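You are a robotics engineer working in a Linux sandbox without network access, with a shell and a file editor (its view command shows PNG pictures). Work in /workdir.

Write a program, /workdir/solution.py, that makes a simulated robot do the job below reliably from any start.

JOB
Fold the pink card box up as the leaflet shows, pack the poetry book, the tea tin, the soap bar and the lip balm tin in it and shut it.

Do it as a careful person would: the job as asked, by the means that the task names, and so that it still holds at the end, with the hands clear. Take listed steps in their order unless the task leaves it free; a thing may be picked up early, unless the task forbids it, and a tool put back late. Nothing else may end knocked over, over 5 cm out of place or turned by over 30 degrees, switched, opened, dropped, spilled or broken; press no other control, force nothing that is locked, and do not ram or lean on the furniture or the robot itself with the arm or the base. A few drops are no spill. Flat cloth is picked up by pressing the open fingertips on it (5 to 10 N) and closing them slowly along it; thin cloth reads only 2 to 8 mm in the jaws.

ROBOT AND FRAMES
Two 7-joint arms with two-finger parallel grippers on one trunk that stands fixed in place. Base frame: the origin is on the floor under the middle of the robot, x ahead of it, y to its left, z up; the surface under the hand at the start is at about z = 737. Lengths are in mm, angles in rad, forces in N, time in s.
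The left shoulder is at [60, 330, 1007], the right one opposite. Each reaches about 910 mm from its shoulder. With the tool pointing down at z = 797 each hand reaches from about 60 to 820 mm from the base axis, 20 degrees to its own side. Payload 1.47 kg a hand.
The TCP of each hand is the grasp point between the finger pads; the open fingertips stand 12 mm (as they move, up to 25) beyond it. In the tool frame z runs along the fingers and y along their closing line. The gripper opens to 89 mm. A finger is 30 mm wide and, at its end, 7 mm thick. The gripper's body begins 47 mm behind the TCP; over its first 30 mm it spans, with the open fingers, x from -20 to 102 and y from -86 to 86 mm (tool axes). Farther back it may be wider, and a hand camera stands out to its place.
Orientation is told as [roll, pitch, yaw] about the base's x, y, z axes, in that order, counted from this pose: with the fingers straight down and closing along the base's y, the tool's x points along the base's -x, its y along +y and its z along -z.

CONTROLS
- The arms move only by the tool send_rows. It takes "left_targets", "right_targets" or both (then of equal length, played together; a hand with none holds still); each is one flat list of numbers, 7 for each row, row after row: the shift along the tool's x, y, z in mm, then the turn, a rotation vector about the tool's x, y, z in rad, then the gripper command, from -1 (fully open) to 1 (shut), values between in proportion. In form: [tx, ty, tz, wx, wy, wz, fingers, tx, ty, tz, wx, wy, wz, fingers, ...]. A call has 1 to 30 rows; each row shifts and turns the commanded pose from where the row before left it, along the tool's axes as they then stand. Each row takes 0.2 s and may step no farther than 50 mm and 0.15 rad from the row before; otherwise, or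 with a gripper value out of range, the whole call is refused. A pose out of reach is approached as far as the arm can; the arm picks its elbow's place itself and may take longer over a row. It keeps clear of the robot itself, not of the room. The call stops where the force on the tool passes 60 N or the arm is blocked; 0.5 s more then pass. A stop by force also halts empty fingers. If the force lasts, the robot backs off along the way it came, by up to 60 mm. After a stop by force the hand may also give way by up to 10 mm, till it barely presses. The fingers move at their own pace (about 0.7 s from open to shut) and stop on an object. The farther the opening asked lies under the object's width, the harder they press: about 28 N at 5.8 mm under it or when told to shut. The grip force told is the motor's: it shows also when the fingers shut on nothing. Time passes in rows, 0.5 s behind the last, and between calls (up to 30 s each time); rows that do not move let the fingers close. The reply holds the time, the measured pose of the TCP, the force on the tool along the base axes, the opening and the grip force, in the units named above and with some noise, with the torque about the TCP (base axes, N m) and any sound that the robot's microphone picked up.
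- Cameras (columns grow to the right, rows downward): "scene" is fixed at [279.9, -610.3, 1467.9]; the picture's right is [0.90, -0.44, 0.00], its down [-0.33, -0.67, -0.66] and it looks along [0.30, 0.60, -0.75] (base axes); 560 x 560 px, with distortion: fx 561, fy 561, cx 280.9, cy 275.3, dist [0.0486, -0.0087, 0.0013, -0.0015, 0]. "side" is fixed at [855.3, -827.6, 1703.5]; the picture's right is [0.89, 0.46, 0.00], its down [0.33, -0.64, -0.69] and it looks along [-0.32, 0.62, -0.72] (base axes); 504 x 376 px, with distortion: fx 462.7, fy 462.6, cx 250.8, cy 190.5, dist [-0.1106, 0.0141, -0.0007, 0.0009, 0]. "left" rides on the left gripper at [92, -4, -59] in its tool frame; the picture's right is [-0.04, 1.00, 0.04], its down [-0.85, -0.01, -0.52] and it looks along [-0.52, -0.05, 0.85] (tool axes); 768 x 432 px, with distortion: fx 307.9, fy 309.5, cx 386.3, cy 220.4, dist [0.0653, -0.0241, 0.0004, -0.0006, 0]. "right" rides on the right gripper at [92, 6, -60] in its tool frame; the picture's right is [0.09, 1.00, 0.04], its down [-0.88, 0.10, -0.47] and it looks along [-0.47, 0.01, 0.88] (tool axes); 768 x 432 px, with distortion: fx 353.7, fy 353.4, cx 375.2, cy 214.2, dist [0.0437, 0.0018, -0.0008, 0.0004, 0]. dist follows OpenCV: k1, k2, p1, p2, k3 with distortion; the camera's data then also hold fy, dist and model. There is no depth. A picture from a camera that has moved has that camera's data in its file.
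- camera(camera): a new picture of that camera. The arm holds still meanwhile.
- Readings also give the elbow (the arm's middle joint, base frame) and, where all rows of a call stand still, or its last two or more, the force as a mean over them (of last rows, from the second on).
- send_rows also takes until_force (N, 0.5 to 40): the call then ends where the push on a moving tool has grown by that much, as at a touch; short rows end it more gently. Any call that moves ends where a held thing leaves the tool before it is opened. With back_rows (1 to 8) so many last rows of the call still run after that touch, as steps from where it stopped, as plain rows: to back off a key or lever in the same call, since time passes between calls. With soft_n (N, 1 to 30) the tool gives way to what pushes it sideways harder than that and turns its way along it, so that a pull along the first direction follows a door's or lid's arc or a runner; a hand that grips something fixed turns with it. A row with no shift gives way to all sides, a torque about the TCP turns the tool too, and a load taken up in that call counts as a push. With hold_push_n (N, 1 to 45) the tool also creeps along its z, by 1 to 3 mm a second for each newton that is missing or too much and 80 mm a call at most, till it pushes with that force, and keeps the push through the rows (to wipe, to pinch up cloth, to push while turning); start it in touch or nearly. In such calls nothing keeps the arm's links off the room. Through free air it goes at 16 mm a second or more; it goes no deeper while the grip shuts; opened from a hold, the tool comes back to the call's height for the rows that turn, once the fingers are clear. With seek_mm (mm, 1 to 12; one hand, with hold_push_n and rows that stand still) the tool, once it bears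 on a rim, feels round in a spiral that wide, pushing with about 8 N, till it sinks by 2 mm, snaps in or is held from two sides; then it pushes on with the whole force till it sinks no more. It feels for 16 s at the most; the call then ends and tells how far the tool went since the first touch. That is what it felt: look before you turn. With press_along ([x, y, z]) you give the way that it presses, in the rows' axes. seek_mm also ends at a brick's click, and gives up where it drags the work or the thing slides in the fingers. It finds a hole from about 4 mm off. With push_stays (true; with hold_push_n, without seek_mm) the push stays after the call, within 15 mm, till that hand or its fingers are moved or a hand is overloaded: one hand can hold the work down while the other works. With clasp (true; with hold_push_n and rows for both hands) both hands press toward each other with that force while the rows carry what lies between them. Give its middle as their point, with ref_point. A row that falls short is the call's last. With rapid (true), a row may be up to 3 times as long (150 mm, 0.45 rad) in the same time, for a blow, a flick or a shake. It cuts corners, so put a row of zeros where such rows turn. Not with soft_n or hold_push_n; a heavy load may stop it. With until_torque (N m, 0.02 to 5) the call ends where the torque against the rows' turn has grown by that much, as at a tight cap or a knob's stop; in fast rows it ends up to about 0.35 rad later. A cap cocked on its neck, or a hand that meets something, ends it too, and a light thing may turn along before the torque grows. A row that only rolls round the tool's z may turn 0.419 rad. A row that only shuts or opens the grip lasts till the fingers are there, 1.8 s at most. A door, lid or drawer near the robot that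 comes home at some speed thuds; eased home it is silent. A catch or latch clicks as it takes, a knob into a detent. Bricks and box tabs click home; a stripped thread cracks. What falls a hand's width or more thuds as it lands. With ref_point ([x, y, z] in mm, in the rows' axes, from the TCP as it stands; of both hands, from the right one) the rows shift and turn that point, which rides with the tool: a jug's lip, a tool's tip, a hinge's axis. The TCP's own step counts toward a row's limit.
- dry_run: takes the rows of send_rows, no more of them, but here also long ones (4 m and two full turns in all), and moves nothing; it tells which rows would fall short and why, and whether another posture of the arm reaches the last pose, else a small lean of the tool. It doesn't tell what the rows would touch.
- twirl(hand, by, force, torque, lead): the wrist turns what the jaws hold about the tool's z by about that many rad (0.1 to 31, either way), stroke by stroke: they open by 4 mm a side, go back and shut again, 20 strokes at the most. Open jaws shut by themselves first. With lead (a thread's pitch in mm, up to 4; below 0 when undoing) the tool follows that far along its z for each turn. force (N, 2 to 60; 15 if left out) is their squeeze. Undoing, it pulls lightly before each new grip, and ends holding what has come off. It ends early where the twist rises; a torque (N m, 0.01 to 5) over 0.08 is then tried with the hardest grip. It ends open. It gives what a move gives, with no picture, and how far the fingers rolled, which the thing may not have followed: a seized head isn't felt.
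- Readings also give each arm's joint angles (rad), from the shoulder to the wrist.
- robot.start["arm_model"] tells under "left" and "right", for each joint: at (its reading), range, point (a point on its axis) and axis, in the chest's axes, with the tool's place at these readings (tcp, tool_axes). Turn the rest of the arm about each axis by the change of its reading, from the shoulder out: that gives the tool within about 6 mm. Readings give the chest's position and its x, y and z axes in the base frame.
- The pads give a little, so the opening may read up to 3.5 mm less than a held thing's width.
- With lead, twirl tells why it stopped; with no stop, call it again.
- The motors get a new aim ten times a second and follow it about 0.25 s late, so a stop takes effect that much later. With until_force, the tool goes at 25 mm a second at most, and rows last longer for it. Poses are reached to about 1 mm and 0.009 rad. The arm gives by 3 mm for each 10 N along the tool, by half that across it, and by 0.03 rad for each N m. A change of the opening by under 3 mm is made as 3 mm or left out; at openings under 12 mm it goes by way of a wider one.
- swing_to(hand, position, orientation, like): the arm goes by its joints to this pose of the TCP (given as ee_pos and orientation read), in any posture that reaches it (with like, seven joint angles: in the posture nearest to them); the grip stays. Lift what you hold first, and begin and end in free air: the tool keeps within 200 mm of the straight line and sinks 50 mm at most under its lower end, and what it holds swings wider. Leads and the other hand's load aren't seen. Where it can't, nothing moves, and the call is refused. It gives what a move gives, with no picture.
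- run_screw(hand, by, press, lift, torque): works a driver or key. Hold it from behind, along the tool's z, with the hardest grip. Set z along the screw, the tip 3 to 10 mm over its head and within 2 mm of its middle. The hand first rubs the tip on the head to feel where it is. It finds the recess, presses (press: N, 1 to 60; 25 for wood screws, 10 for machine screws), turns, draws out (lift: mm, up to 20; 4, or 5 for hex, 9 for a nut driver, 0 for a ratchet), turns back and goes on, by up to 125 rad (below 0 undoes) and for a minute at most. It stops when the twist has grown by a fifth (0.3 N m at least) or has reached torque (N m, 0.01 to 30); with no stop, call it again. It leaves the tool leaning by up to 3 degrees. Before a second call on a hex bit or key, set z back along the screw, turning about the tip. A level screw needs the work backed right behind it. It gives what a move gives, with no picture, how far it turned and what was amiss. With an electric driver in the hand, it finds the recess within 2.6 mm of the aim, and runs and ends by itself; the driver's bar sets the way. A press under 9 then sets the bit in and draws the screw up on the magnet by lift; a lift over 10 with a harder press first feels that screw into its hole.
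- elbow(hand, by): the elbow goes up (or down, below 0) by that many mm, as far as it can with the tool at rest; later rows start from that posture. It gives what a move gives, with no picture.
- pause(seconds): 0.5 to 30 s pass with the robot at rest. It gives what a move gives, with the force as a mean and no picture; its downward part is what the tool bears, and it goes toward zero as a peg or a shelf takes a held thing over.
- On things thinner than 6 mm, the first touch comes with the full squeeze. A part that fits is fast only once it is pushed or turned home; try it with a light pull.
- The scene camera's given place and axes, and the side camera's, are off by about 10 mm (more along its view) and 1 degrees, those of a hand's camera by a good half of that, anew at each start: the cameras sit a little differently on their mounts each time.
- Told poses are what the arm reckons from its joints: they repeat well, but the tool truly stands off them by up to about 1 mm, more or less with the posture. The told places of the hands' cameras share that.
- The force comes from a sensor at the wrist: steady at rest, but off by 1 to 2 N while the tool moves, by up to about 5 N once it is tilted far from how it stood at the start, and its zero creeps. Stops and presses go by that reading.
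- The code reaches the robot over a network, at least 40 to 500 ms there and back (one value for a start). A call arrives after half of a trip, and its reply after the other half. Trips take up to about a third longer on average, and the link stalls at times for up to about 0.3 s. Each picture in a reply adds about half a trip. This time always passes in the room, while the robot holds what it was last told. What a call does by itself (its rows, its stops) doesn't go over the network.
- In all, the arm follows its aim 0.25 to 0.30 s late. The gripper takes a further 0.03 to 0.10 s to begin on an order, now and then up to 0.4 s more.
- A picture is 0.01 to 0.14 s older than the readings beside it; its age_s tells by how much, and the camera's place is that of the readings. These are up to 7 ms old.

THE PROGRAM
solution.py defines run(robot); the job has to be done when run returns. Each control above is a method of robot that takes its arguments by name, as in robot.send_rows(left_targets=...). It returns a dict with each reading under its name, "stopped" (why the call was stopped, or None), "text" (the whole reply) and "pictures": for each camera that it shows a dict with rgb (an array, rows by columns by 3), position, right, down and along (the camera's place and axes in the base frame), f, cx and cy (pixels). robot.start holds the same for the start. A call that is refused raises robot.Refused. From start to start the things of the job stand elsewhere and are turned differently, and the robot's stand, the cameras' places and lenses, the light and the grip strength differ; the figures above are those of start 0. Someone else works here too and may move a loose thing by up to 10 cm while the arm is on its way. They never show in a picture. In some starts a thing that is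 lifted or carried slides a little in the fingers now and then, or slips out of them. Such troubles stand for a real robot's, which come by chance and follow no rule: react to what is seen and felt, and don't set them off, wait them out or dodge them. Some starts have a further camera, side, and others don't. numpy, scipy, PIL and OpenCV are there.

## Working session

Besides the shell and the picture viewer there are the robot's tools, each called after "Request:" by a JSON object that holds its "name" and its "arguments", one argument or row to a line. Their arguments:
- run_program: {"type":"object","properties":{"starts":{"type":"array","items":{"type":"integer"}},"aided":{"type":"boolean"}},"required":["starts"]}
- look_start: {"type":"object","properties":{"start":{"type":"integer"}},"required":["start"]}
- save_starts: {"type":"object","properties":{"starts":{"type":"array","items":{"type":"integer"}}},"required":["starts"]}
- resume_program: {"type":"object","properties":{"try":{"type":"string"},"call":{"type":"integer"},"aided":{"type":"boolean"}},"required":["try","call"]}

Start 0 reads:
time: 0.0
left_ee_pos: [439.1, 145.1, 1036.3]
left_orientation: [0.0, 0.0, 0.0]
left_ft_force: [0.0, 0.0, 0.0]
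left_wrist_torque: [0.0, 0.0, 0.0]
left_width: 88.7
left_grasp_force: 0.0
left_joint angles: [0.843, -0.206, -0.353, 2.047, -0.073, 1.29, -2.625]
left_elbow: [65.9, 351.1, 1304.0]
right_ee_pos: [394.8, -241.8, 1075.0]
right_orientation: [0.0, 0.0, 0.0]
right_ft_force: [0.0, 0.0, 0.0]
right_wrist_torque: [0.0, 0.0, 0.0]
right_width: 88.7
right_grasp_force: 0.0
right_joint angles: [1.117, -0.593, -0.628, 2.147, -0.335, 1.499, -2.541]
right_elbow: [31.0, -459.0, 1273.8]
chest position: [-0.1, -0.1, 1007.0]
chest axes: [[1.0, -0.0001, 0.0], [0.0001, 1.0, 0.0], [0.0, 0.0, 1.0]]
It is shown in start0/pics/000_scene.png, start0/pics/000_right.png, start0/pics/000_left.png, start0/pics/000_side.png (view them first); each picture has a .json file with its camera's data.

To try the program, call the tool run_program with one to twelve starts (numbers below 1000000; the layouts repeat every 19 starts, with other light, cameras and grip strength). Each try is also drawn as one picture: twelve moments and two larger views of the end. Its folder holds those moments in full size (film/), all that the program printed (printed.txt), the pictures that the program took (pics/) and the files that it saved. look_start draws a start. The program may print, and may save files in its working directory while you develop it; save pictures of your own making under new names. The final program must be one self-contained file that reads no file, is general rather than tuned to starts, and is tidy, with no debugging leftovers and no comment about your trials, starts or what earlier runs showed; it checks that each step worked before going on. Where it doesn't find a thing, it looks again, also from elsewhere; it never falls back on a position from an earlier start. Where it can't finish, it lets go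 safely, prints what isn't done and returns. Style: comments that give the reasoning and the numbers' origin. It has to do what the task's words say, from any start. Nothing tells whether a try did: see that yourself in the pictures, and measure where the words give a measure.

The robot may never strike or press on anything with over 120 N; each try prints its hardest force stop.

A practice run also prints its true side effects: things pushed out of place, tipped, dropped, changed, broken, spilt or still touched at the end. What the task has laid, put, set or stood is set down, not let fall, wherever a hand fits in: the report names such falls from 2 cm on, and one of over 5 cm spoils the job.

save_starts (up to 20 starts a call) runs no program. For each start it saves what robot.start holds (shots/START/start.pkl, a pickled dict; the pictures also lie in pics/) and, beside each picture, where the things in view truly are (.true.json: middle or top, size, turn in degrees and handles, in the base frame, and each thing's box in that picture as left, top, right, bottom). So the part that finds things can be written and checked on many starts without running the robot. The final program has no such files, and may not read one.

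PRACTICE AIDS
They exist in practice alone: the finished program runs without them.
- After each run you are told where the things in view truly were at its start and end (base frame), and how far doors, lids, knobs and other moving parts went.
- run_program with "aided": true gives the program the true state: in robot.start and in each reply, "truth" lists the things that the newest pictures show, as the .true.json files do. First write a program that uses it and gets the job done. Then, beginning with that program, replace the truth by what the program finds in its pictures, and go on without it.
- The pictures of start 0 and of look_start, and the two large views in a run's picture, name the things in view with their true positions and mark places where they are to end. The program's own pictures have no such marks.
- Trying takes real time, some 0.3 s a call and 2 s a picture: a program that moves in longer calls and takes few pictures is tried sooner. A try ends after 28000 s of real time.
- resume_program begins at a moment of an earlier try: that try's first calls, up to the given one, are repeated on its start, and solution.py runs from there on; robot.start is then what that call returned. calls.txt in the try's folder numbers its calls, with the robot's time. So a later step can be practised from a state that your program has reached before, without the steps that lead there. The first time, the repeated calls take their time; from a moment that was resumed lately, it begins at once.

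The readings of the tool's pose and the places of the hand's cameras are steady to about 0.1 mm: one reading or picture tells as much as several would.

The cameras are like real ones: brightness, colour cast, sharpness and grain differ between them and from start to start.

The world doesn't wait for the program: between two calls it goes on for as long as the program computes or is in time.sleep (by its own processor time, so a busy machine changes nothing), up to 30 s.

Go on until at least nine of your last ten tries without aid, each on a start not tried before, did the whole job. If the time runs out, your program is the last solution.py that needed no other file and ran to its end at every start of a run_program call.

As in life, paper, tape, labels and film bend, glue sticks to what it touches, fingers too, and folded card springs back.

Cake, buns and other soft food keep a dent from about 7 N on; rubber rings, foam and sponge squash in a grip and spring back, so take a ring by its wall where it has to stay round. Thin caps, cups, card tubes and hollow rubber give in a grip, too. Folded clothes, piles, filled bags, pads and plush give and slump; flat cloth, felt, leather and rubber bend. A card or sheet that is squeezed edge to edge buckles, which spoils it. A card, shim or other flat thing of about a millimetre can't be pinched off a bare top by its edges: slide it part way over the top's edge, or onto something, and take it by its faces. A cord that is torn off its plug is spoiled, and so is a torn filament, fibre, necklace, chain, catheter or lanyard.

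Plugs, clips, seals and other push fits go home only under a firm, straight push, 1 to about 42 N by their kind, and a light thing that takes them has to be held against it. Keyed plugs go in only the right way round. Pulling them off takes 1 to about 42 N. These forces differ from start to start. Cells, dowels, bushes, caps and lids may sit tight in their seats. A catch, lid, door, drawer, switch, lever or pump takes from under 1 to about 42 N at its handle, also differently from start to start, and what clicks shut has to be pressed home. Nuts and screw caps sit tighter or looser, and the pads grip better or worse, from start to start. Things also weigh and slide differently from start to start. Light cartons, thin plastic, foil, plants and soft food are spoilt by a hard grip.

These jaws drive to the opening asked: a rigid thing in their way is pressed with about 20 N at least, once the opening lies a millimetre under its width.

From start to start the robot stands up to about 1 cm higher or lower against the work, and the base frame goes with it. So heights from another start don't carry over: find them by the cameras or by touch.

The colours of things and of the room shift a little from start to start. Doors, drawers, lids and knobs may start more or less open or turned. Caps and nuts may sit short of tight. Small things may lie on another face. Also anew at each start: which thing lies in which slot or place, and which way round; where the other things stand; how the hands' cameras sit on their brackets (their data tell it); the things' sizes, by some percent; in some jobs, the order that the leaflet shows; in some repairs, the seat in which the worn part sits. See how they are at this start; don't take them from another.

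```bash
cd /workdir && ls -laR . | head -60 && for f in start0/pics/*.json; do echo $f; cat $f; echo; done; nproc; free -g; python3 -V; pip list 2>/dev/null
```

```text
.:
total 16
drwxr-xr-x  4 agent agent 4096 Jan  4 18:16 .
drwxr-xr-x 22 root  root  4096 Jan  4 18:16 ..
drwxr-xr-x  2 agent agent 4096 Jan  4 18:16 pics
drwxr-xr-x  3 agent agent 4096 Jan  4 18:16 start0

./pics:
total 8
drwxr-xr-x 2 agent agent 4096 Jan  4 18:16 .
drwxr-xr-x 4 agent agent 4096 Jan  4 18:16 ..

./start0:
total 12
drwxr-xr-x 3 agent agent 4096 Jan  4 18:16 .
drwxr-xr-x 4 agent agent 4096 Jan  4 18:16 ..
drwxr-xr-x 2 agent agent 4096 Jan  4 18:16 pics

./start0/pics:
total 1592
drwxr-xr-x 2 agent agent   4096 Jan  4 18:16 .
drwxr-xr-x 3 agent agent   4096 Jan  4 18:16 ..
-rw-r--r-- 1 agent agent    276 Jan  1  1970 000_left.json
-rw-r--r-- 1 agent agent 388166 Jan  1  1970 000_left.png
-rw-r--r-- 1 agent agent    273 Jan  1  1970 000_right.json
-rw-r--r-- 1 agent agent 447972 Jan  1  1970 000_right.png
-rw-r--r-- 1 agent agent    276 Jan  1  1970 000_scene.json
-rw-r--r-- 1 agent agent 439909 Jan  1  1970 000_scene.png
-rw-r--r-- 1 agent agent    275 Jan  1  1970 000_side.json
-rw-r--r-- 1 agent agent 319723 Jan  1  1970 000_side.png
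start0/pics/000_left.json
{"position": [347.8, 140.8, 1096.0], "right": [0.0372, 0.9986, -0.0379], "down": [0.8539, -0.012, 0.5204], "along": [0.5191, -0.0516, -0.8531], "f": 307.9, "cx": 386.3, "cy": 220.4, "fy": 309.5, "dist": [0.0653, -0.0241, 0.0004, -0.0006, 0], "model": "radial", "age_s": 0.027}
start0/pics/000_right.json
{"position": [302.3, -237.1, 1134.6], "right": [-0.0914, 0.995, -0.04], "down": [0.8776, 0.0995, 0.4691], "along": [0.4707, 0.0078, -0.8823], "f": 353.7, "cx": 375.2, "cy": 214.2, "fy": 353.4, "dist": [0.0437, 0.0018, -0.0008, 0.0004, 0], "model": "radial", "age_s": 0.045}
start0/pics/000_scene.json
{"position": [279.9, -610.3, 1467.9], "right": [0.8958, -0.4444, 0.0], "down": [-0.3322, -0.6695, -0.6644], "along": [0.2953, 0.5951, -0.7474], "f": 561.0, "cx": 280.9, "cy": 275.3, "fy": 561.0, "dist": [0.0486, -0.0087, 0.0013, -0.0015, 0], "model": "radial", "age_s": 0.037}
start0/pics/000_side.json
{"position": [855.3, -827.6, 1703.5], "right": [0.8878, 0.4602, 0.0], "down": [0.3316, -0.6397, -0.6934], "along": [-0.3191, 0.6156, -0.7206], "f": 462.7, "cx": 250.8, "cy": 190.5, "fy": 462.6, "dist": [-0.1106, 0.0141, -0.0007, 0.0009, 0], "model": "radial", "age_s": 0.049}
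2
               total        used        free      shared  buff/cache   available
Mem:               3           0           3           0           0           3
Swap:              0           0           0
Python 3.13.15
```

View /workdir/start0/pics/000_scene.png

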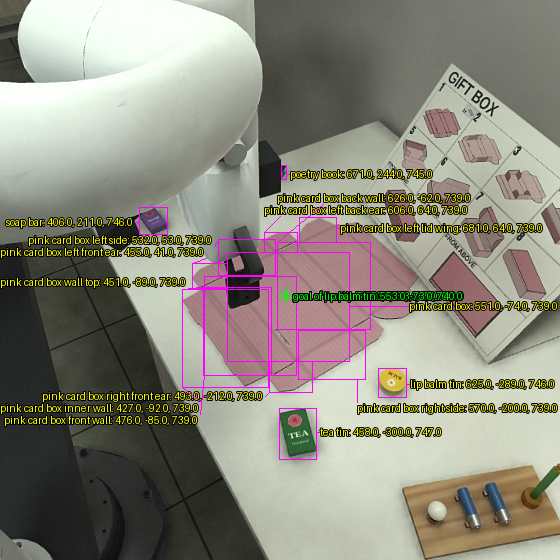

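View /workdir/start0/pics/000_right.png

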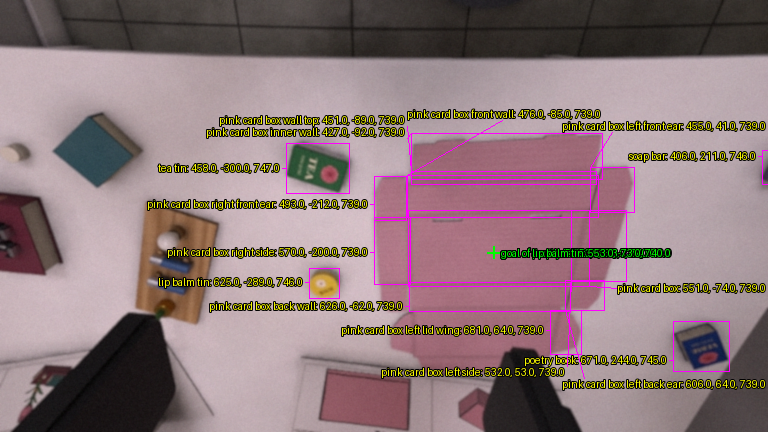

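View /workdir/start0/pics/000_left.png

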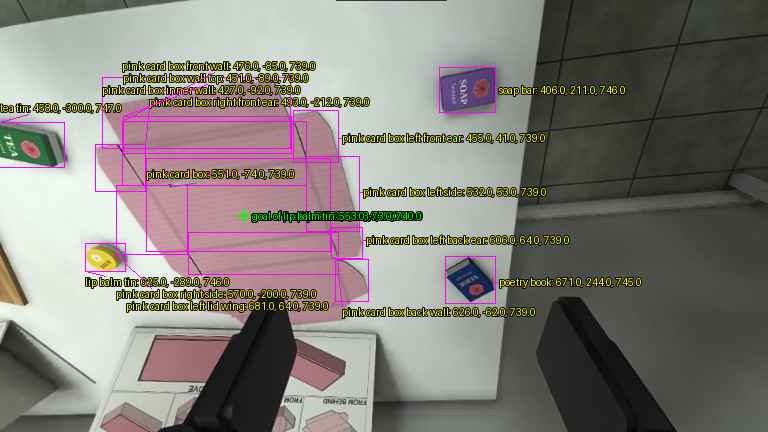

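View /workdir/start0/pics/000_side.png

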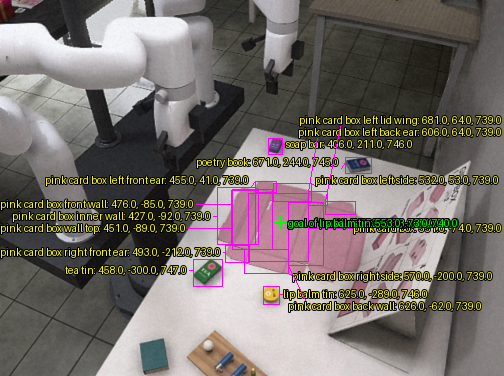

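Request:
{"name": "save_starts", "arguments": {
  "starts": [0,1,2,3,4,5,6,7,8,9,10,11,12,13,14,15,16,17,18]
}}

```text
shots/0: start.pkl, pics/000_scene.true.json, pics/000_right.true.json, pics/000_left.true.json, pics/000_side.true.json
shots/1: start.pkl, pics/000_scene.true.json, pics/000_right.true.json, pics/000_left.true.json, pics/000_side.true.json
shots/2: start.pkl, pics/000_scene.true.json, pics/000_right.true.json, pics/000_left.true.json, pics/000_side.true.json
shots/3: start.pkl, pics/000_scene.true.json, pics/000_right.true.json, pics/000_left.true.json, pics/000_side.true.json
shots/4: start.pkl, pics/000_scene.true.json, pics/000_right.true.json, pics/000_left.true.json, pics/000_side.true.json
shots/5: start.pkl, pics/000_scene.true.json, pics/000_right.true.json, pics/000_left.true.json, pics/000_side.true.json
shots/6: start.pkl, pics/000_scene.true.json, pics/000_right.true.json, pics/000_left.true.json, pics/000_side.true.json
shots/7: start.pkl, pics/000_scene.true.json, pics/000_right.true.json, pics/000_left.true.json, pics/000_side.true.json
shots/8: start.pkl, pics/000_scene.true.json, pics/000_right.true.json, pics/000_left.true.json, pics/000_side.true.json
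shots/9: start.pkl, pics/000_scene.true.json, pics/000_right.true.json, pics/000_left.true.json, pics/000_side.true.json
shots/10: start.pkl, pics/000_scene.true.json, pics/000_right.true.json, pics/000_left.true.json, pics/000_side.true.json
shots/11: start.pkl, pics/000_scene.true.json, pics/000_right.true.json, pics/000_left.true.json, pics/000_side.true.json
shots/12: start.pkl, pics/000_scene.true.json, pics/000_right.true.json, pics/000_left.true.json, pics/000_side.true.json
shots/13: start.pkl, pics/000_scene.true.json, pics/000_right.true.json, pics/000_left.true.json, pics/000_side.true.json
shots/14: start.pkl, pics/000_scene.true.json, pics/000_right.true.json, pics/000_left.true.json, pics/000_side.true.json
shots/15: start.pkl, pics/000_scene.true.json, pics/000_right.true.json, pics/000_left.true.json, pics/000_side.true.json
shots/16: start.pkl, pics/000_scene.true.json, pics/000_right.true.json, pics/000_left.true.json, pics/000_side.true.json
shots/17: start.pkl, pics/000_scene.true.json, pics/000_right.true.json, pics/000_left.true.json, pics/000_side.true.json
shots/18: start.pkl, pics/000_scene.true.json, pics/000_right.true.json, pics/000_left.true.json, pics/000_side.true.json
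```

```bash
cd /workdir && ls -R shots/0; cat shots/0/pics/000_side.true.json; echo; python3 -c "
import pickle
d=pickle.load(open('shots/0/start.pkl','rb'))
for k,v in d.items():
    if k=='pictures':
        for c,p in v.items(): print(c,{a:(b if a!='rgb' else b.shape) for a,b in p.items()})
    else: print(k,repr(v))
"; python3 -c "import cv2,scipy,numpy,PIL;print(cv2.__version__,scipy.__version__,numpy.__version__,PIL.__version__)"; python3 -c "import matplotlib"; python3 -c "import mujoco"
```

```text
shots/0:
pics
start.pkl

shots/0/pics:
000_left.json
000_left.png
000_left.true.json
000_right.json
000_right.png
000_right.true.json
000_scene.json
000_scene.png
000_scene.true.json
000_side.json
000_side.png
000_side.true.json
{"time_s": 0.0, "things": [{"name": "pink card box", "centre": [551.0, -74.0, 739.0], "size": [213.0, 108.0, 3.0], "yaw": -82.0, "tilt": 0, "foot_top_z": [737.0, 740.0], "box": [248, 193, 308, 261]}, {"name": "poetry book", "centre": [671.0, 244.0, 745.0], "size": [43.0, 64.0, 16.0], "yaw": -51.0, "tilt": 0, "foot_top_z": [737.0, 753.0], "box": [345, 157, 371, 173]}, {"name": "pink card box inside", "top": [553.0, -73.0, 740.0], "size": [186.0, 71.0], "yaw": -82.0}, {"name": "tea tin", "centre": [458.0, -300.0, 747.0], "size": [39.0, 65.0, 19.0], "yaw": -13.0, "tilt": 0, "foot_top_z": [737.0, 756.0], "box": [193, 259, 222, 286]}, {"name": "soap bar", "centre": [406.0, 211.0, 746.0], "size": [33.0, 54.0, 17.0], "yaw": 9.0, "tilt": 0, "foot_top_z": [737.0, 754.0], "box": [268, 138, 282, 154]}, {"name": "lip balm tin", "centre": [625.0, -289.0, 746.0], "size": [40.0, 40.0, 18.0], "yaw": 123.0, "tilt": 0, "foot_top_z": [737.0, 755.0], "box": [263, 286, 279, 304]}, {"name": "pink card box left front ear", "centre": [455.0, 41.0, 739.0], "handles":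 [[436.0, 30.0, 739.0]], "moves": "turns", "axis": [-0.15, 0.99, 0.0], "pivot": [482.0, 46.0, 739.0], "now": -0.0, "shut_open": [90.0, 0.0], "box": [255, 181, 276, 192]}, {"name": "pink card box left side", "centre": [532.0, 53.0, 739.0], "moves": "turns", "axis": [0.99, 0.15, 0.0], "pivot": [535.0, 32.0, 739.0], "now": 0.0, "shut_open": [90.0, 0.0], "box": [273, 183, 311, 201]}, {"name": "pink card box left back ear", "centre": [606.0, 64.0, 739.0], "handles": [[626.0, 58.0, 739.0]], "moves": "turns", "axis": [0.15, -0.99, 0.0], "pivot": [582.0, 61.0, 739.0], "now": 0.0, "shut_open": [90.0, 0.0], "box": [308, 191, 327, 205]}, {"name": "pink card box right front ear", "centre": [493.0, -212.0, 739.0], "handles": [[472.0, -211.0, 739.0]], "moves": "turns", "axis": [-0.15, 0.99, 0.0], "pivot": [520.0, -208.0, 739.0], "now": -0.0, "shut_open": [90.0, 0.0], "box": [225, 245, 249, 262]}, {"name": "pink card box inner wall", "centre": [427.0, -92.0, 739.0], "handles": [[414.0, -94.0, 739.0]], "moves": "turns", "axis": [-0.15, 0.99, 0.0], "pivot": [448.0, -89.0, 739.0], "now": -0.0, "shut_open": [90.0, 0.0], "box": [217, 187, 255, 244]}, {"name": "pink card box wall top", "centre": [451.0, -89.0, 739.0], "moves": "turns", "axis": [-0.15, 0.99, 0.0], "pivot": [455.0, -88.0, 739.0], "now": -0.0, "shut_open": [90.0, 0.0], "box": [231, 190, 258, 244]}, {"name": "pink card box front wall", "centre": [476.0, -85.0, 739.0], "moves": "turns", "axis": [-0.15, 0.99, 0.0], "pivot": [497.0, -82.0, 739.0], "now": -0.0, "shut_open": [90.0, 0.0], "box": [232, 189, 272, 249]}, {"name": "pink card box right side", "centre": [570.0, -200.0, 739.0], "moves": "turns", "axis": [-0.99, -0.15, 0.0], "pivot": [567.0, -179.0, 739.0], "now": 0.0, "shut_open": [90.0, 0.0], "box": [244, 249, 288, 273]}, {"name":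 "pink card box left lid wing", "centre": [681.0, 64.0, 739.0], "handles": [[689.0, 77.0, 739.0]], "moves": "turns", "axis": [0.99, 0.15, 0.0], "pivot": [681.0, 49.0, 739.0], "now": 0.0, "shut_open": [90.0, 0.0], "box": [325, 201, 355, 214]}, {"name": "pink card box back wall", "centre": [626.0, -62.0, 739.0], "moves": "turns", "axis": [0.15, -0.99, 0.0], "pivot": [604.0, -66.0, 739.0], "now": -0.0, "shut_open": [90.0, 0.0], "box": [288, 202, 323, 265]}]}
stopped None
text 'time: 0.0\nleft_ee_pos: [439.1, 145.1, 1036.3]\nleft_orientation: [0.0, 0.0, 0.0]\nleft_ft_force: [0.0, 0.0, 0.0]\nleft_wrist_torque: [0.0, 0.0, 0.0]\nleft_width: 88.7\nleft_grasp_force: 0.0\nleft_joint angles: [0.843, -0.206, -0.353, 2.047, -0.073, 1.29, -2.625]\nleft_elbow: [65.9, 351.1, 1304.0]\nright_ee_pos: [394.8, -241.8, 1075.0]\nright_orientation: [0.0, 0.0, 0.0]\nright_ft_force: [0.0, 0.0, 0.0]\nright_wrist_torque: [0.0, 0.0, 0.0]\nright_width: 88.7\nright_grasp_force: 0.0\nright_joint angles: [1.117, -0.593, -0.628, 2.147, -0.335, 1.499, -2.541]\nright_elbow: [31.0, -459.0, 1273.8]\nchest position: [-0.1, -0.1, 1007.0]\nchest axes: [[1.0, -0.0001, 0.0], [0.0001, 1.0, 0.0], [0.0, 0.0, 1.0]]'
time 0.0
left_ee_pos [439.1, 145.1, 1036.3]
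left_orientation [0.0, 0.0, 0.0]
left_ft_force [0.0, 0.0, 0.0]
left_wrist_torque [0.0, 0.0, 0.0]
left_width 88.7
left_grasp_force 0.0
left_joint angles [0.843, -0.206, -0.353, 2.047, -0.073, 1.29, -2.625]
left_elbow [65.9, 351.1, 1304.0]
right_ee_pos [394.8, -241.8, 1075.0]
right_orientation [0.0, 0.0, 0.0]
right_ft_force [0.0, 0.0, 0.0]
right_wrist_torque [0.0, 0.0, 0.0]
right_width 88.7
right_grasp_force 0.0
right_joint angles [1.117, -0.593, -0.628, 2.147, -0.335, 1.499, -2.541]
right_elbow [31.0, -459.0, 1273.8]
chest position [-0.1, -0.1, 1007.0]
chest axes [[1.0, -0.0001, 0.0], [0.0001, 1.0, 0.0], [0.0, 0.0, 1.0]]
scene {'position': array([ 279.9, -610.3, 1467.9]), 'right': array([ 0.8958, -0.4444,  0.    ]), 'down': array([-0.3322, -0.6695, -0.6644]), 'along': array([ 0.2953,  0.5951, -0.7474]), 'f': 561.0, 'cx': 280.9, 'cy': 275.3, 'fy': 561.0, 'dist': array([ 0.0486, -0.0087,  0.0013, -0.0015,  0.    ]), 'model': 'radial', 'age_s': 0.037, 'rgb': (560, 560, 3)}
right {'position': array([ 302.3, -237.1, 1134.6]), 'right': array([-0.0914,  0.995 , -0.04  ]), 'down': array([0.8776, 0.0995, 0.4691]), 'along': array([ 0.4707,  0.0078, -0.8823]), 'f': 353.7, 'cx': 375.2, 'cy': 214.2, 'fy': 353.4, 'dist': array([ 0.0437,  0.0018, -0.0008,  0.0004,  0.    ]), 'model': 'radial', 'age_s': 0.045, 'rgb': (432, 768, 3)}
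left {'position': array([ 347.8,  140.8, 1096. ]), 'right': array([ 0.0372,  0.9986, -0.0379]), 'down': array([ 0.8539, -0.012 ,  0.5204]), 'along': array([ 0.5191, -0.0516, -0.8531]), 'f': 307.9, 'cx': 386.3, 'cy': 220.4, 'fy': 309.5, 'dist': array([ 0.0653, -0.0241,  0.0004, -0.0006,  0.    ]), 'model': 'radial', 'age_s': 0.027, 'rgb': (432, 768, 3)}
side {'position': array([ 855.3, -827.6, 1703.5]), 'right': array([0.8878, 0.4602, 0.    ]), 'down': array([ 0.3316, -0.6397, -0.6934]), 'along': array([-0.3191,  0.6156, -0.7206]), 'f': 462.7, 'cx': 250.8, 'cy': 190.5, 'fy': 462.6, 'dist': array([-0.1106,  0.0141, -0.0007,  0.0009,  0.    ]), 'model': 'radial', 'age_s': 0.049, 'rgb': (376, 504, 3)}
arm_model {'left': {'at': [0.84247, -0.20682, -0.35308, 2.04727, -0.07418, 1.2891, -2.62532], 'range': [[-3.05433, 3.05433], [-2.02458, 2.05949], [-3.05433, 3.05433], [-0.05236, 3.15905], [-3.05433, 3.05433], [-1.65806, 3.10669], [-3.05433, 3.05433]], 'point': [[60.0, 330.0, 0.0], [60.0, 330.0, 0.0], [20.0, 374.9, 286.8], [65.6, 351.0, 296.9], [373.1, 182.7, 276.0], [373.1, 182.7, 276.0], [439.2, 145.2, 179.1]], 'axis': [[0.0, 0.0, -1.0], [0.7463, 0.6656, 0.0], [0.1366, -0.1532, -0.9787], [0.4751, 0.8771, -0.071], [-0.8351, 0.4748, 0.2776], [0.4943, 0.8693, 0.0002], [-0.0004, 0.0, 1.0]], 'slides': [False, False, False, False, False, False, False], 'tcp': [439.3, 145.2, 29.3], 'tool_axes': [[-1.0, 0.0007, -0.0004], [0.0007, 1.0, 0.0], [0.0004, 0.0, -1.0]]}, 'right': {'at': [1.11631, -0.59306, -0.62867, 2.14693, -0.33598, 1.49871, -2.5419], 'range': [[-3.05433, 3.05433], [-2.02458, 2.05949], [-3.05433, 3.05433], [-0.05236, 3.15905], [-3.05433, 3.05433], [-1.65806, 3.10669], [-3.05433, 3.05433]], 'point': [[60.0, -330.0, 0.0], [60.0, -330.0, 0.0], [-11.9, -477.1, 243.0], [31.3, -459.0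, 266.7], [332.2, -284.5, 314.8], [332.2, -284.5, 314.8], [394.9, -241.7, 217.7]], 'axis': [[0.0, 0.0, 1.0], [-0.8985, 0.439, 0.0], [-0.2453, -0.5021, 0.8293], [-0.5126, 0.7933, 0.3287], [0.8237, 0.5623, -0.0727], [-0.5638, 0.8259, -0.0001], [-0.0006, -0.0005, -1.0]], 'slides': [False, False, False, False, False, False, False], 'tcp': [394.9, -241.8, 67.9], 'tool_axes': [[-1.0, 0.0007, 0.0006], [0.0007, 1.0, -0.0005], [-0.0006, -0.0005, -1.0]]}}
4.12.0 1.16.1 2.3.5 12.3.0Traceback (most recent call last):
  File "<string>", line 1, in <module>
    import matplotlib
ModuleNotFoundError: No module named 'matplotlib'
```

```bash
cd /workdir && mkdir -p dev && python3 -c "
import cv2,numpy as np
ims=[cv2.imread(f'shots/{i}/pics/000_scene.png') for i in range(19)]
for k in range(3):
    s=ims[k*6:k*6+6]
    cv2.imwrite(f'dev/scenes{k}.png',np.vstack([np.hstack(s[:3]),np.hstack(s[3:])]))
im=ims[0][50:380,340:560]
cv2.imwrite('dev/leaf0.png',cv2.resize(im,None,fx=3,fy=3,interpolation=cv2.INTER_CUBIC))
"
python3 - <<'E'
import json,glob
for i in range(19):
    T={}
    for f in glob.glob(f'/workdir/shots/{i}/pics/*.true.json'):
        for t in json.load(open(f))['things']: T[t['name']]=t
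    print(i)
    for n in ['pink card box','pink card box inside','poetry book','tea tin','soap bar','lip balm tin']:
        t=T.get(n,{})
        print('  ',n,t.get('centre',t.get('top')),t.get('size'),t.get('yaw'),t.get('tilt'))
    print('  ',[n.replace('pink card box ','') for n in T if 'lid' in n or not (n.startswith('pink') or n in ['poetry book','tea tin','soap bar','lip balm tin'])])
E
```

```text
0
   pink card box [551.0, -74.0, 739.0] [213.0, 108.0, 3.0] -82.0 0
   pink card box inside [553.0, -73.0, 740.0] [186.0, 71.0] -82.0 None
   poetry book [671.0, 244.0, 745.0] [43.0, 64.0, 16.0] -51.0 0
   tea tin [458.0, -300.0, 747.0] [39.0, 65.0, 19.0] -13.0 0
   soap bar [406.0, 211.0, 746.0] [33.0, 54.0, 17.0] 9.0 0
   lip balm tin [625.0, -289.0, 746.0] [40.0, 40.0, 18.0] 123.0 0
   ['left lid wing']
1
   pink card box [471.0, -55.0, 742.0] [213.0, 108.0, 3.0] 109.0 0
   pink card box inside [470.0, -55.0, 743.0] [186.0, 71.0] 109.0 None
   poetry book [381.0, 177.0, 748.0] [41.0, 61.0, 16.0] -137.0 0
   tea tin [553.0, -366.0, 750.0] [36.0, 59.0, 19.0] -37.0 0
   soap bar [293.0, 94.0, 749.0] [35.0, 56.0, 17.0] 171.0 0
   lip balm tin [442.0, -281.0, 749.0] [38.0, 38.0, 17.0] -56.0 0
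   ['left lid wing', 'right lid wing', 'lid']
2
   pink card box [437.0, 129.0, 751.0] [213.0, 108.0, 3.0] -78.0 0
   pink card box inside [439.0, 129.0, 753.0] [186.0, 71.0] -78.0 None
   poetry book [642.0, 313.0, 758.0] [38.0, 57.0, 17.0] -55.0 0
   tea tin [487.0, 374.0, 759.0] [37.0, 61.0, 17.0] -73.0 0
   soap bar [357.0, -180.0, 759.0] [39.0, 62.0, 18.0] -139.0 0
   lip balm tin [524.0, -132.0, 758.0] [37.0, 37.0, 17.0] -84.0 0
   ['left lid wing', 'lid']
3
   pink card box [594.0, -76.0, 743.0] [213.0, 108.0, 3.0] -86.0 0
   pink card box inside [596.0, -76.0, 745.0] [186.0, 71.0] -86.0 None
   poetry book [645.0, -257.0, 750.0] [39.0, 59.0, 17.0] -92.0 0
   tea tin [439.0, 213.0, 751.0] [35.0, 58.0, 18.0] 22.0 0
   soap bar [557.0, -270.0, 751.0] [34.0, 55.0, 18.0] -61.0 0
   lip balm tin [581.0, 238.0, 751.0] [37.0, 37.0, 19.0] 17.0 0
   ['battery cover']
4
   pink card box [435.0, 70.0, 736.0] [213.0, 108.0, 3.0] -113.0 0
   pink card box inside [436.0, 69.0, 738.0] [186.0, 71.0] -113.0 None
   poetry book [458.0, -167.0, 743.0] [41.0, 61.0, 17.0] -122.0 0
   tea tin [408.0, 299.0, 744.0] [38.0, 62.0, 18.0] 49.0 0
   soap bar [575.0, -262.0, 744.0] [37.0, 60.0, 18.0] 122.0 0
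   lip balm tin [287.0, 251.0, 744.0] [39.0, 39.0, 18.0] 115.0 0
   ['right lid wing', 'left lid wing', 'lid']
5
   pink card box [409.0, 73.0, 742.0] [213.0, 108.0, 3.0] -75.0 0
   pink card box inside [411.0, 73.0, 743.0] [186.0, 71.0] -75.0 None
   poetry book [432.0, -162.0, 748.0] [38.0, 57.0, 16.0] 66.0 0
   tea tin [550.0, 352.0, 749.0] [40.0, 66.0, 18.0] -125.0 0
   soap bar [542.0, -181.0, 749.0] [36.0, 58.0, 18.0] -103.0 0
   lip balm tin [395.0, 289.0, 749.0] [36.0, 36.0, 17.0] 175.0 0
   ['left lid wing', 'lid', 'lid flap']
6
   pink card box [529.0, -1.0, 733.0] [213.0, 108.0, 3.0] 101.0 0
   pink card box inside [527.0, -1.0, 734.0] [186.0, 71.0] 101.0 None
   poetry book [481.0, -230.0, 740.0] [41.0, 61.0, 18.0] -77.0 0
   tea tin [648.0, 235.0, 741.0] [39.0, 64.0, 19.0] -51.0 0
   soap bar [513.0, 287.0, 741.0] [34.0, 55.0, 19.0] -55.0 0
   lip balm tin [572.0, -203.0, 740.0] [37.0, 37.0, 18.0] -77.0 0
   ['left lid wing', 'lid', 'small bulb', 'lid flap']
7
   pink card box [507.0, -36.0, 742.0] [213.0, 108.0, 3.0] 161.0 0
   pink card box inside [506.0, -38.0, 743.0] [186.0, 71.0] 161.0 None
   poetry book [445.0, -321.0, 749.0] [42.0, 62.0, 18.0] 70.0 0
   tea tin [482.0, 175.0, 750.0] [39.0, 63.0, 19.0] -41.0 0
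   soap bar [388.0, 292.0, 748.0] [34.0, 55.0, 17.0] 3.0 0
   lip balm tin [302.0, -151.0, 749.0] [40.0, 40.0, 17.0] -167.0 0
   ['lid flap', 'lid', 'left lid wing', 'right lid wing']
8
   pink card box [544.0, -5.0, 741.0] [213.0, 108.0, 3.0] -43.0 0
   pink card box inside [545.0, -3.0, 743.0] [186.0, 71.0] -43.0 None
   poetry book [354.0, 166.0, 749.0] [37.0, 56.0, 18.0] -162.0 0
   tea tin [757.0, -145.0, 749.0] [38.0, 62.0, 19.0] -76.0 0
   soap bar [622.0, -219.0, 748.0] [34.0, 55.0, 18.0] -66.0 0
   lip balm tin [450.0, 206.0, 749.0] [38.0, 38.0, 19.0] -107.0 0
   ['left lid wing', 'lid', 'lid flap']
9
   pink card box [478.0, 36.0, 751.0] [213.0, 108.0, 3.0] -98.0 0
   pink card box inside [479.0, 36.0, 752.0] [186.0, 71.0] -98.0 None
   poetry book [620.0, -207.0, 757.0] [40.0, 60.0, 16.0] -53.0 0
   tea tin [326.0, 286.0, 759.0] [36.0, 59.0, 19.0] -152.0 0
   soap bar [502.0, 250.0, 758.0] [36.0, 58.0, 17.0] -95.0 0
   lip balm tin [502.0, -308.0, 759.0] [36.0, 36.0, 19.0] -51.0 0
   ['right lid wing']
10
   pink card box [476.0, 27.0, 748.0] [213.0, 108.0, 3.0] -80.0 0
   pink card box inside [477.0, 27.0, 749.0] [186.0, 71.0] -80.0 None
   poetry book [620.0, -189.0, 755.0] [40.0, 60.0, 17.0] -19.0 0
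   tea tin [485.0, -224.0, 755.0] [38.0, 63.0, 18.0] -85.0 0
   soap bar [416.0, 203.0, 755.0] [37.0, 60.0, 19.0] -104.0 0
   lip balm tin [603.0, 267.0, 755.0] [36.0, 36.0, 18.0] -87.0 0
   ['left lid wing', 'battery cover']
11
   pink card box [459.0, 39.0, 740.0] [213.0, 108.0, 3.0] -91.0 0
   pink card box inside [460.0, 39.0, 741.0] [186.0, 71.0] -91.0 None
   poetry book [505.0, -176.0, 747.0] [41.0, 62.0, 18.0] 66.0 0
   tea tin [407.0, 315.0, 747.0] [38.0, 63.0, 18.0] 174.0 0
   soap bar [350.0, -180.0, 747.0] [37.0, 59.0, 17.0] -43.0 0
   lip balm tin [560.0, 272.0, 747.0] [36.0, 36.0, 18.0] 173.0 0
   ['right lid wing', 'lid']
12
   pink card box [559.0, 35.0, 736.0] [213.0, 108.0, 3.0] -40.0 0
   pink card box inside [560.0, 37.0, 737.0] [186.0, 71.0] -40.0 None
   poetry book [379.0, 172.0, 742.0] [39.0, 58.0, 16.0] 151.0 0
   tea tin [723.0, -121.0, 744.0] [37.0, 61.0, 19.0] -178.0 0
   soap bar [447.0, 230.0, 744.0] [37.0, 59.0, 19.0] 116.0 0
   lip balm tin [809.0, -106.0, 743.0] [38.0, 38.0, 18.0] -137.0 0
   ['left lid wing', 'lid']
13
   pink card box [549.0, -23.0, 748.0] [213.0, 108.0, 3.0] -60.0 0
   pink card box inside [551.0, -22.0, 750.0] [186.0, 71.0] -60.0 None
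   poetry book [538.0, 226.0, 755.0] [40.0, 60.0, 16.0] -14.0 0
   tea tin [629.0, 256.0, 756.0] [38.0, 62.0, 19.0] 122.0 0
   soap bar [538.0, -250.0, 755.0] [39.0, 63.0, 17.0] -36.0 0
   lip balm tin [666.0, -191.0, 755.0] [37.0, 37.0, 17.0] 126.0 0
   ['left lid wing']
14
   pink card box [434.0, 17.0, 733.0] [213.0, 108.0, 3.0] -95.0 0
   pink card box inside [435.0, 17.0, 735.0] [186.0, 71.0] -95.0 None
   poetry book [488.0, -271.0, 740.0] [41.0, 62.0, 16.0] -93.0 0
   tea tin [659.0, 208.0, 740.0] [35.0, 58.0, 17.0] 95.0 0
   soap bar [429.0, 266.0, 740.0] [36.0, 58.0, 18.0] -145.0 0
   lip balm tin [322.0, -209.0, 740.0] [36.0, 36.0, 17.0] -20.0 0
   ['right lid wing', 'small bulb', 'battery', 'left lid wing']
15
   pink card box [525.0, 21.0, 744.0] [213.0, 108.0, 3.0] -93.0 0
   pink card box inside [526.0, 21.0, 745.0] [186.0, 71.0] -93.0 None
   poetry book [435.0, 258.0, 750.0] [41.0, 62.0, 16.0] 151.0 0
   tea tin [629.0, -237.0, 751.0] [37.0, 60.0, 18.0] -144.0 0
   soap bar [463.0, -213.0, 752.0] [35.0, 56.0, 19.0] 84.0 0
   lip balm tin [664.0, 220.0, 751.0] [41.0, 41.0, 18.0] 99.0 0
   ['right lid wing']
16
   pink card box [410.0, -15.0, 748.0] [213.0, 108.0, 3.0] -97.0 0
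   pink card box inside [411.0, -15.0, 749.0] [186.0, 71.0] -97.0 None
   poetry book [679.0, 282.0, 755.0] [42.0, 62.0, 18.0] -56.0 0
   tea tin [362.0, -319.0, 755.0] [39.0, 64.0, 17.0] -170.0 0
   soap bar [491.0, -261.0, 756.0] [33.0, 54.0, 19.0] 80.0 0
   lip balm tin [614.0, 164.0, 755.0] [37.0, 37.0, 17.0] -125.0 0
   ['right lid wing', 'small bulb', 'battery', 'lid']
17
   pink card box [496.0, 6.0, 735.0] [213.0, 108.0, 3.0] -76.0 0
   pink card box inside [497.0, 6.0, 737.0] [186.0, 71.0] -76.0 None
   poetry book [474.0, 285.0, 742.0] [42.0, 63.0, 18.0] 43.0 0
   tea tin [437.0, -294.0, 743.0] [39.0, 64.0, 19.0] -135.0 0
   soap bar [406.0, 245.0, 743.0] [33.0, 54.0, 18.0] -167.0 0
   lip balm tin [561.0, -242.0, 742.0] [36.0, 36.0, 17.0] -43.0 0
   []
18
   pink card box [474.0, 68.0, 749.0] [213.0, 108.0, 3.0] 156.0 0
   pink card box inside [473.0, 66.0, 750.0] [186.0, 71.0] 156.0 None
   poetry book [353.0, 274.0, 757.0] [38.0, 57.0, 18.0] -130.0 0
   tea tin [607.0, -157.0, 757.0] [35.0, 58.0, 18.0] -115.0 0
   soap bar [435.0, -212.0, 756.0] [37.0, 60.0, 17.0] 70.0 0
   lip balm tin [340.0, 378.0, 756.0] [39.0, 39.0, 18.0] -46.0 0
   ['lid', 'left lid wing', 'lid flap', 'right lid wing']
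```

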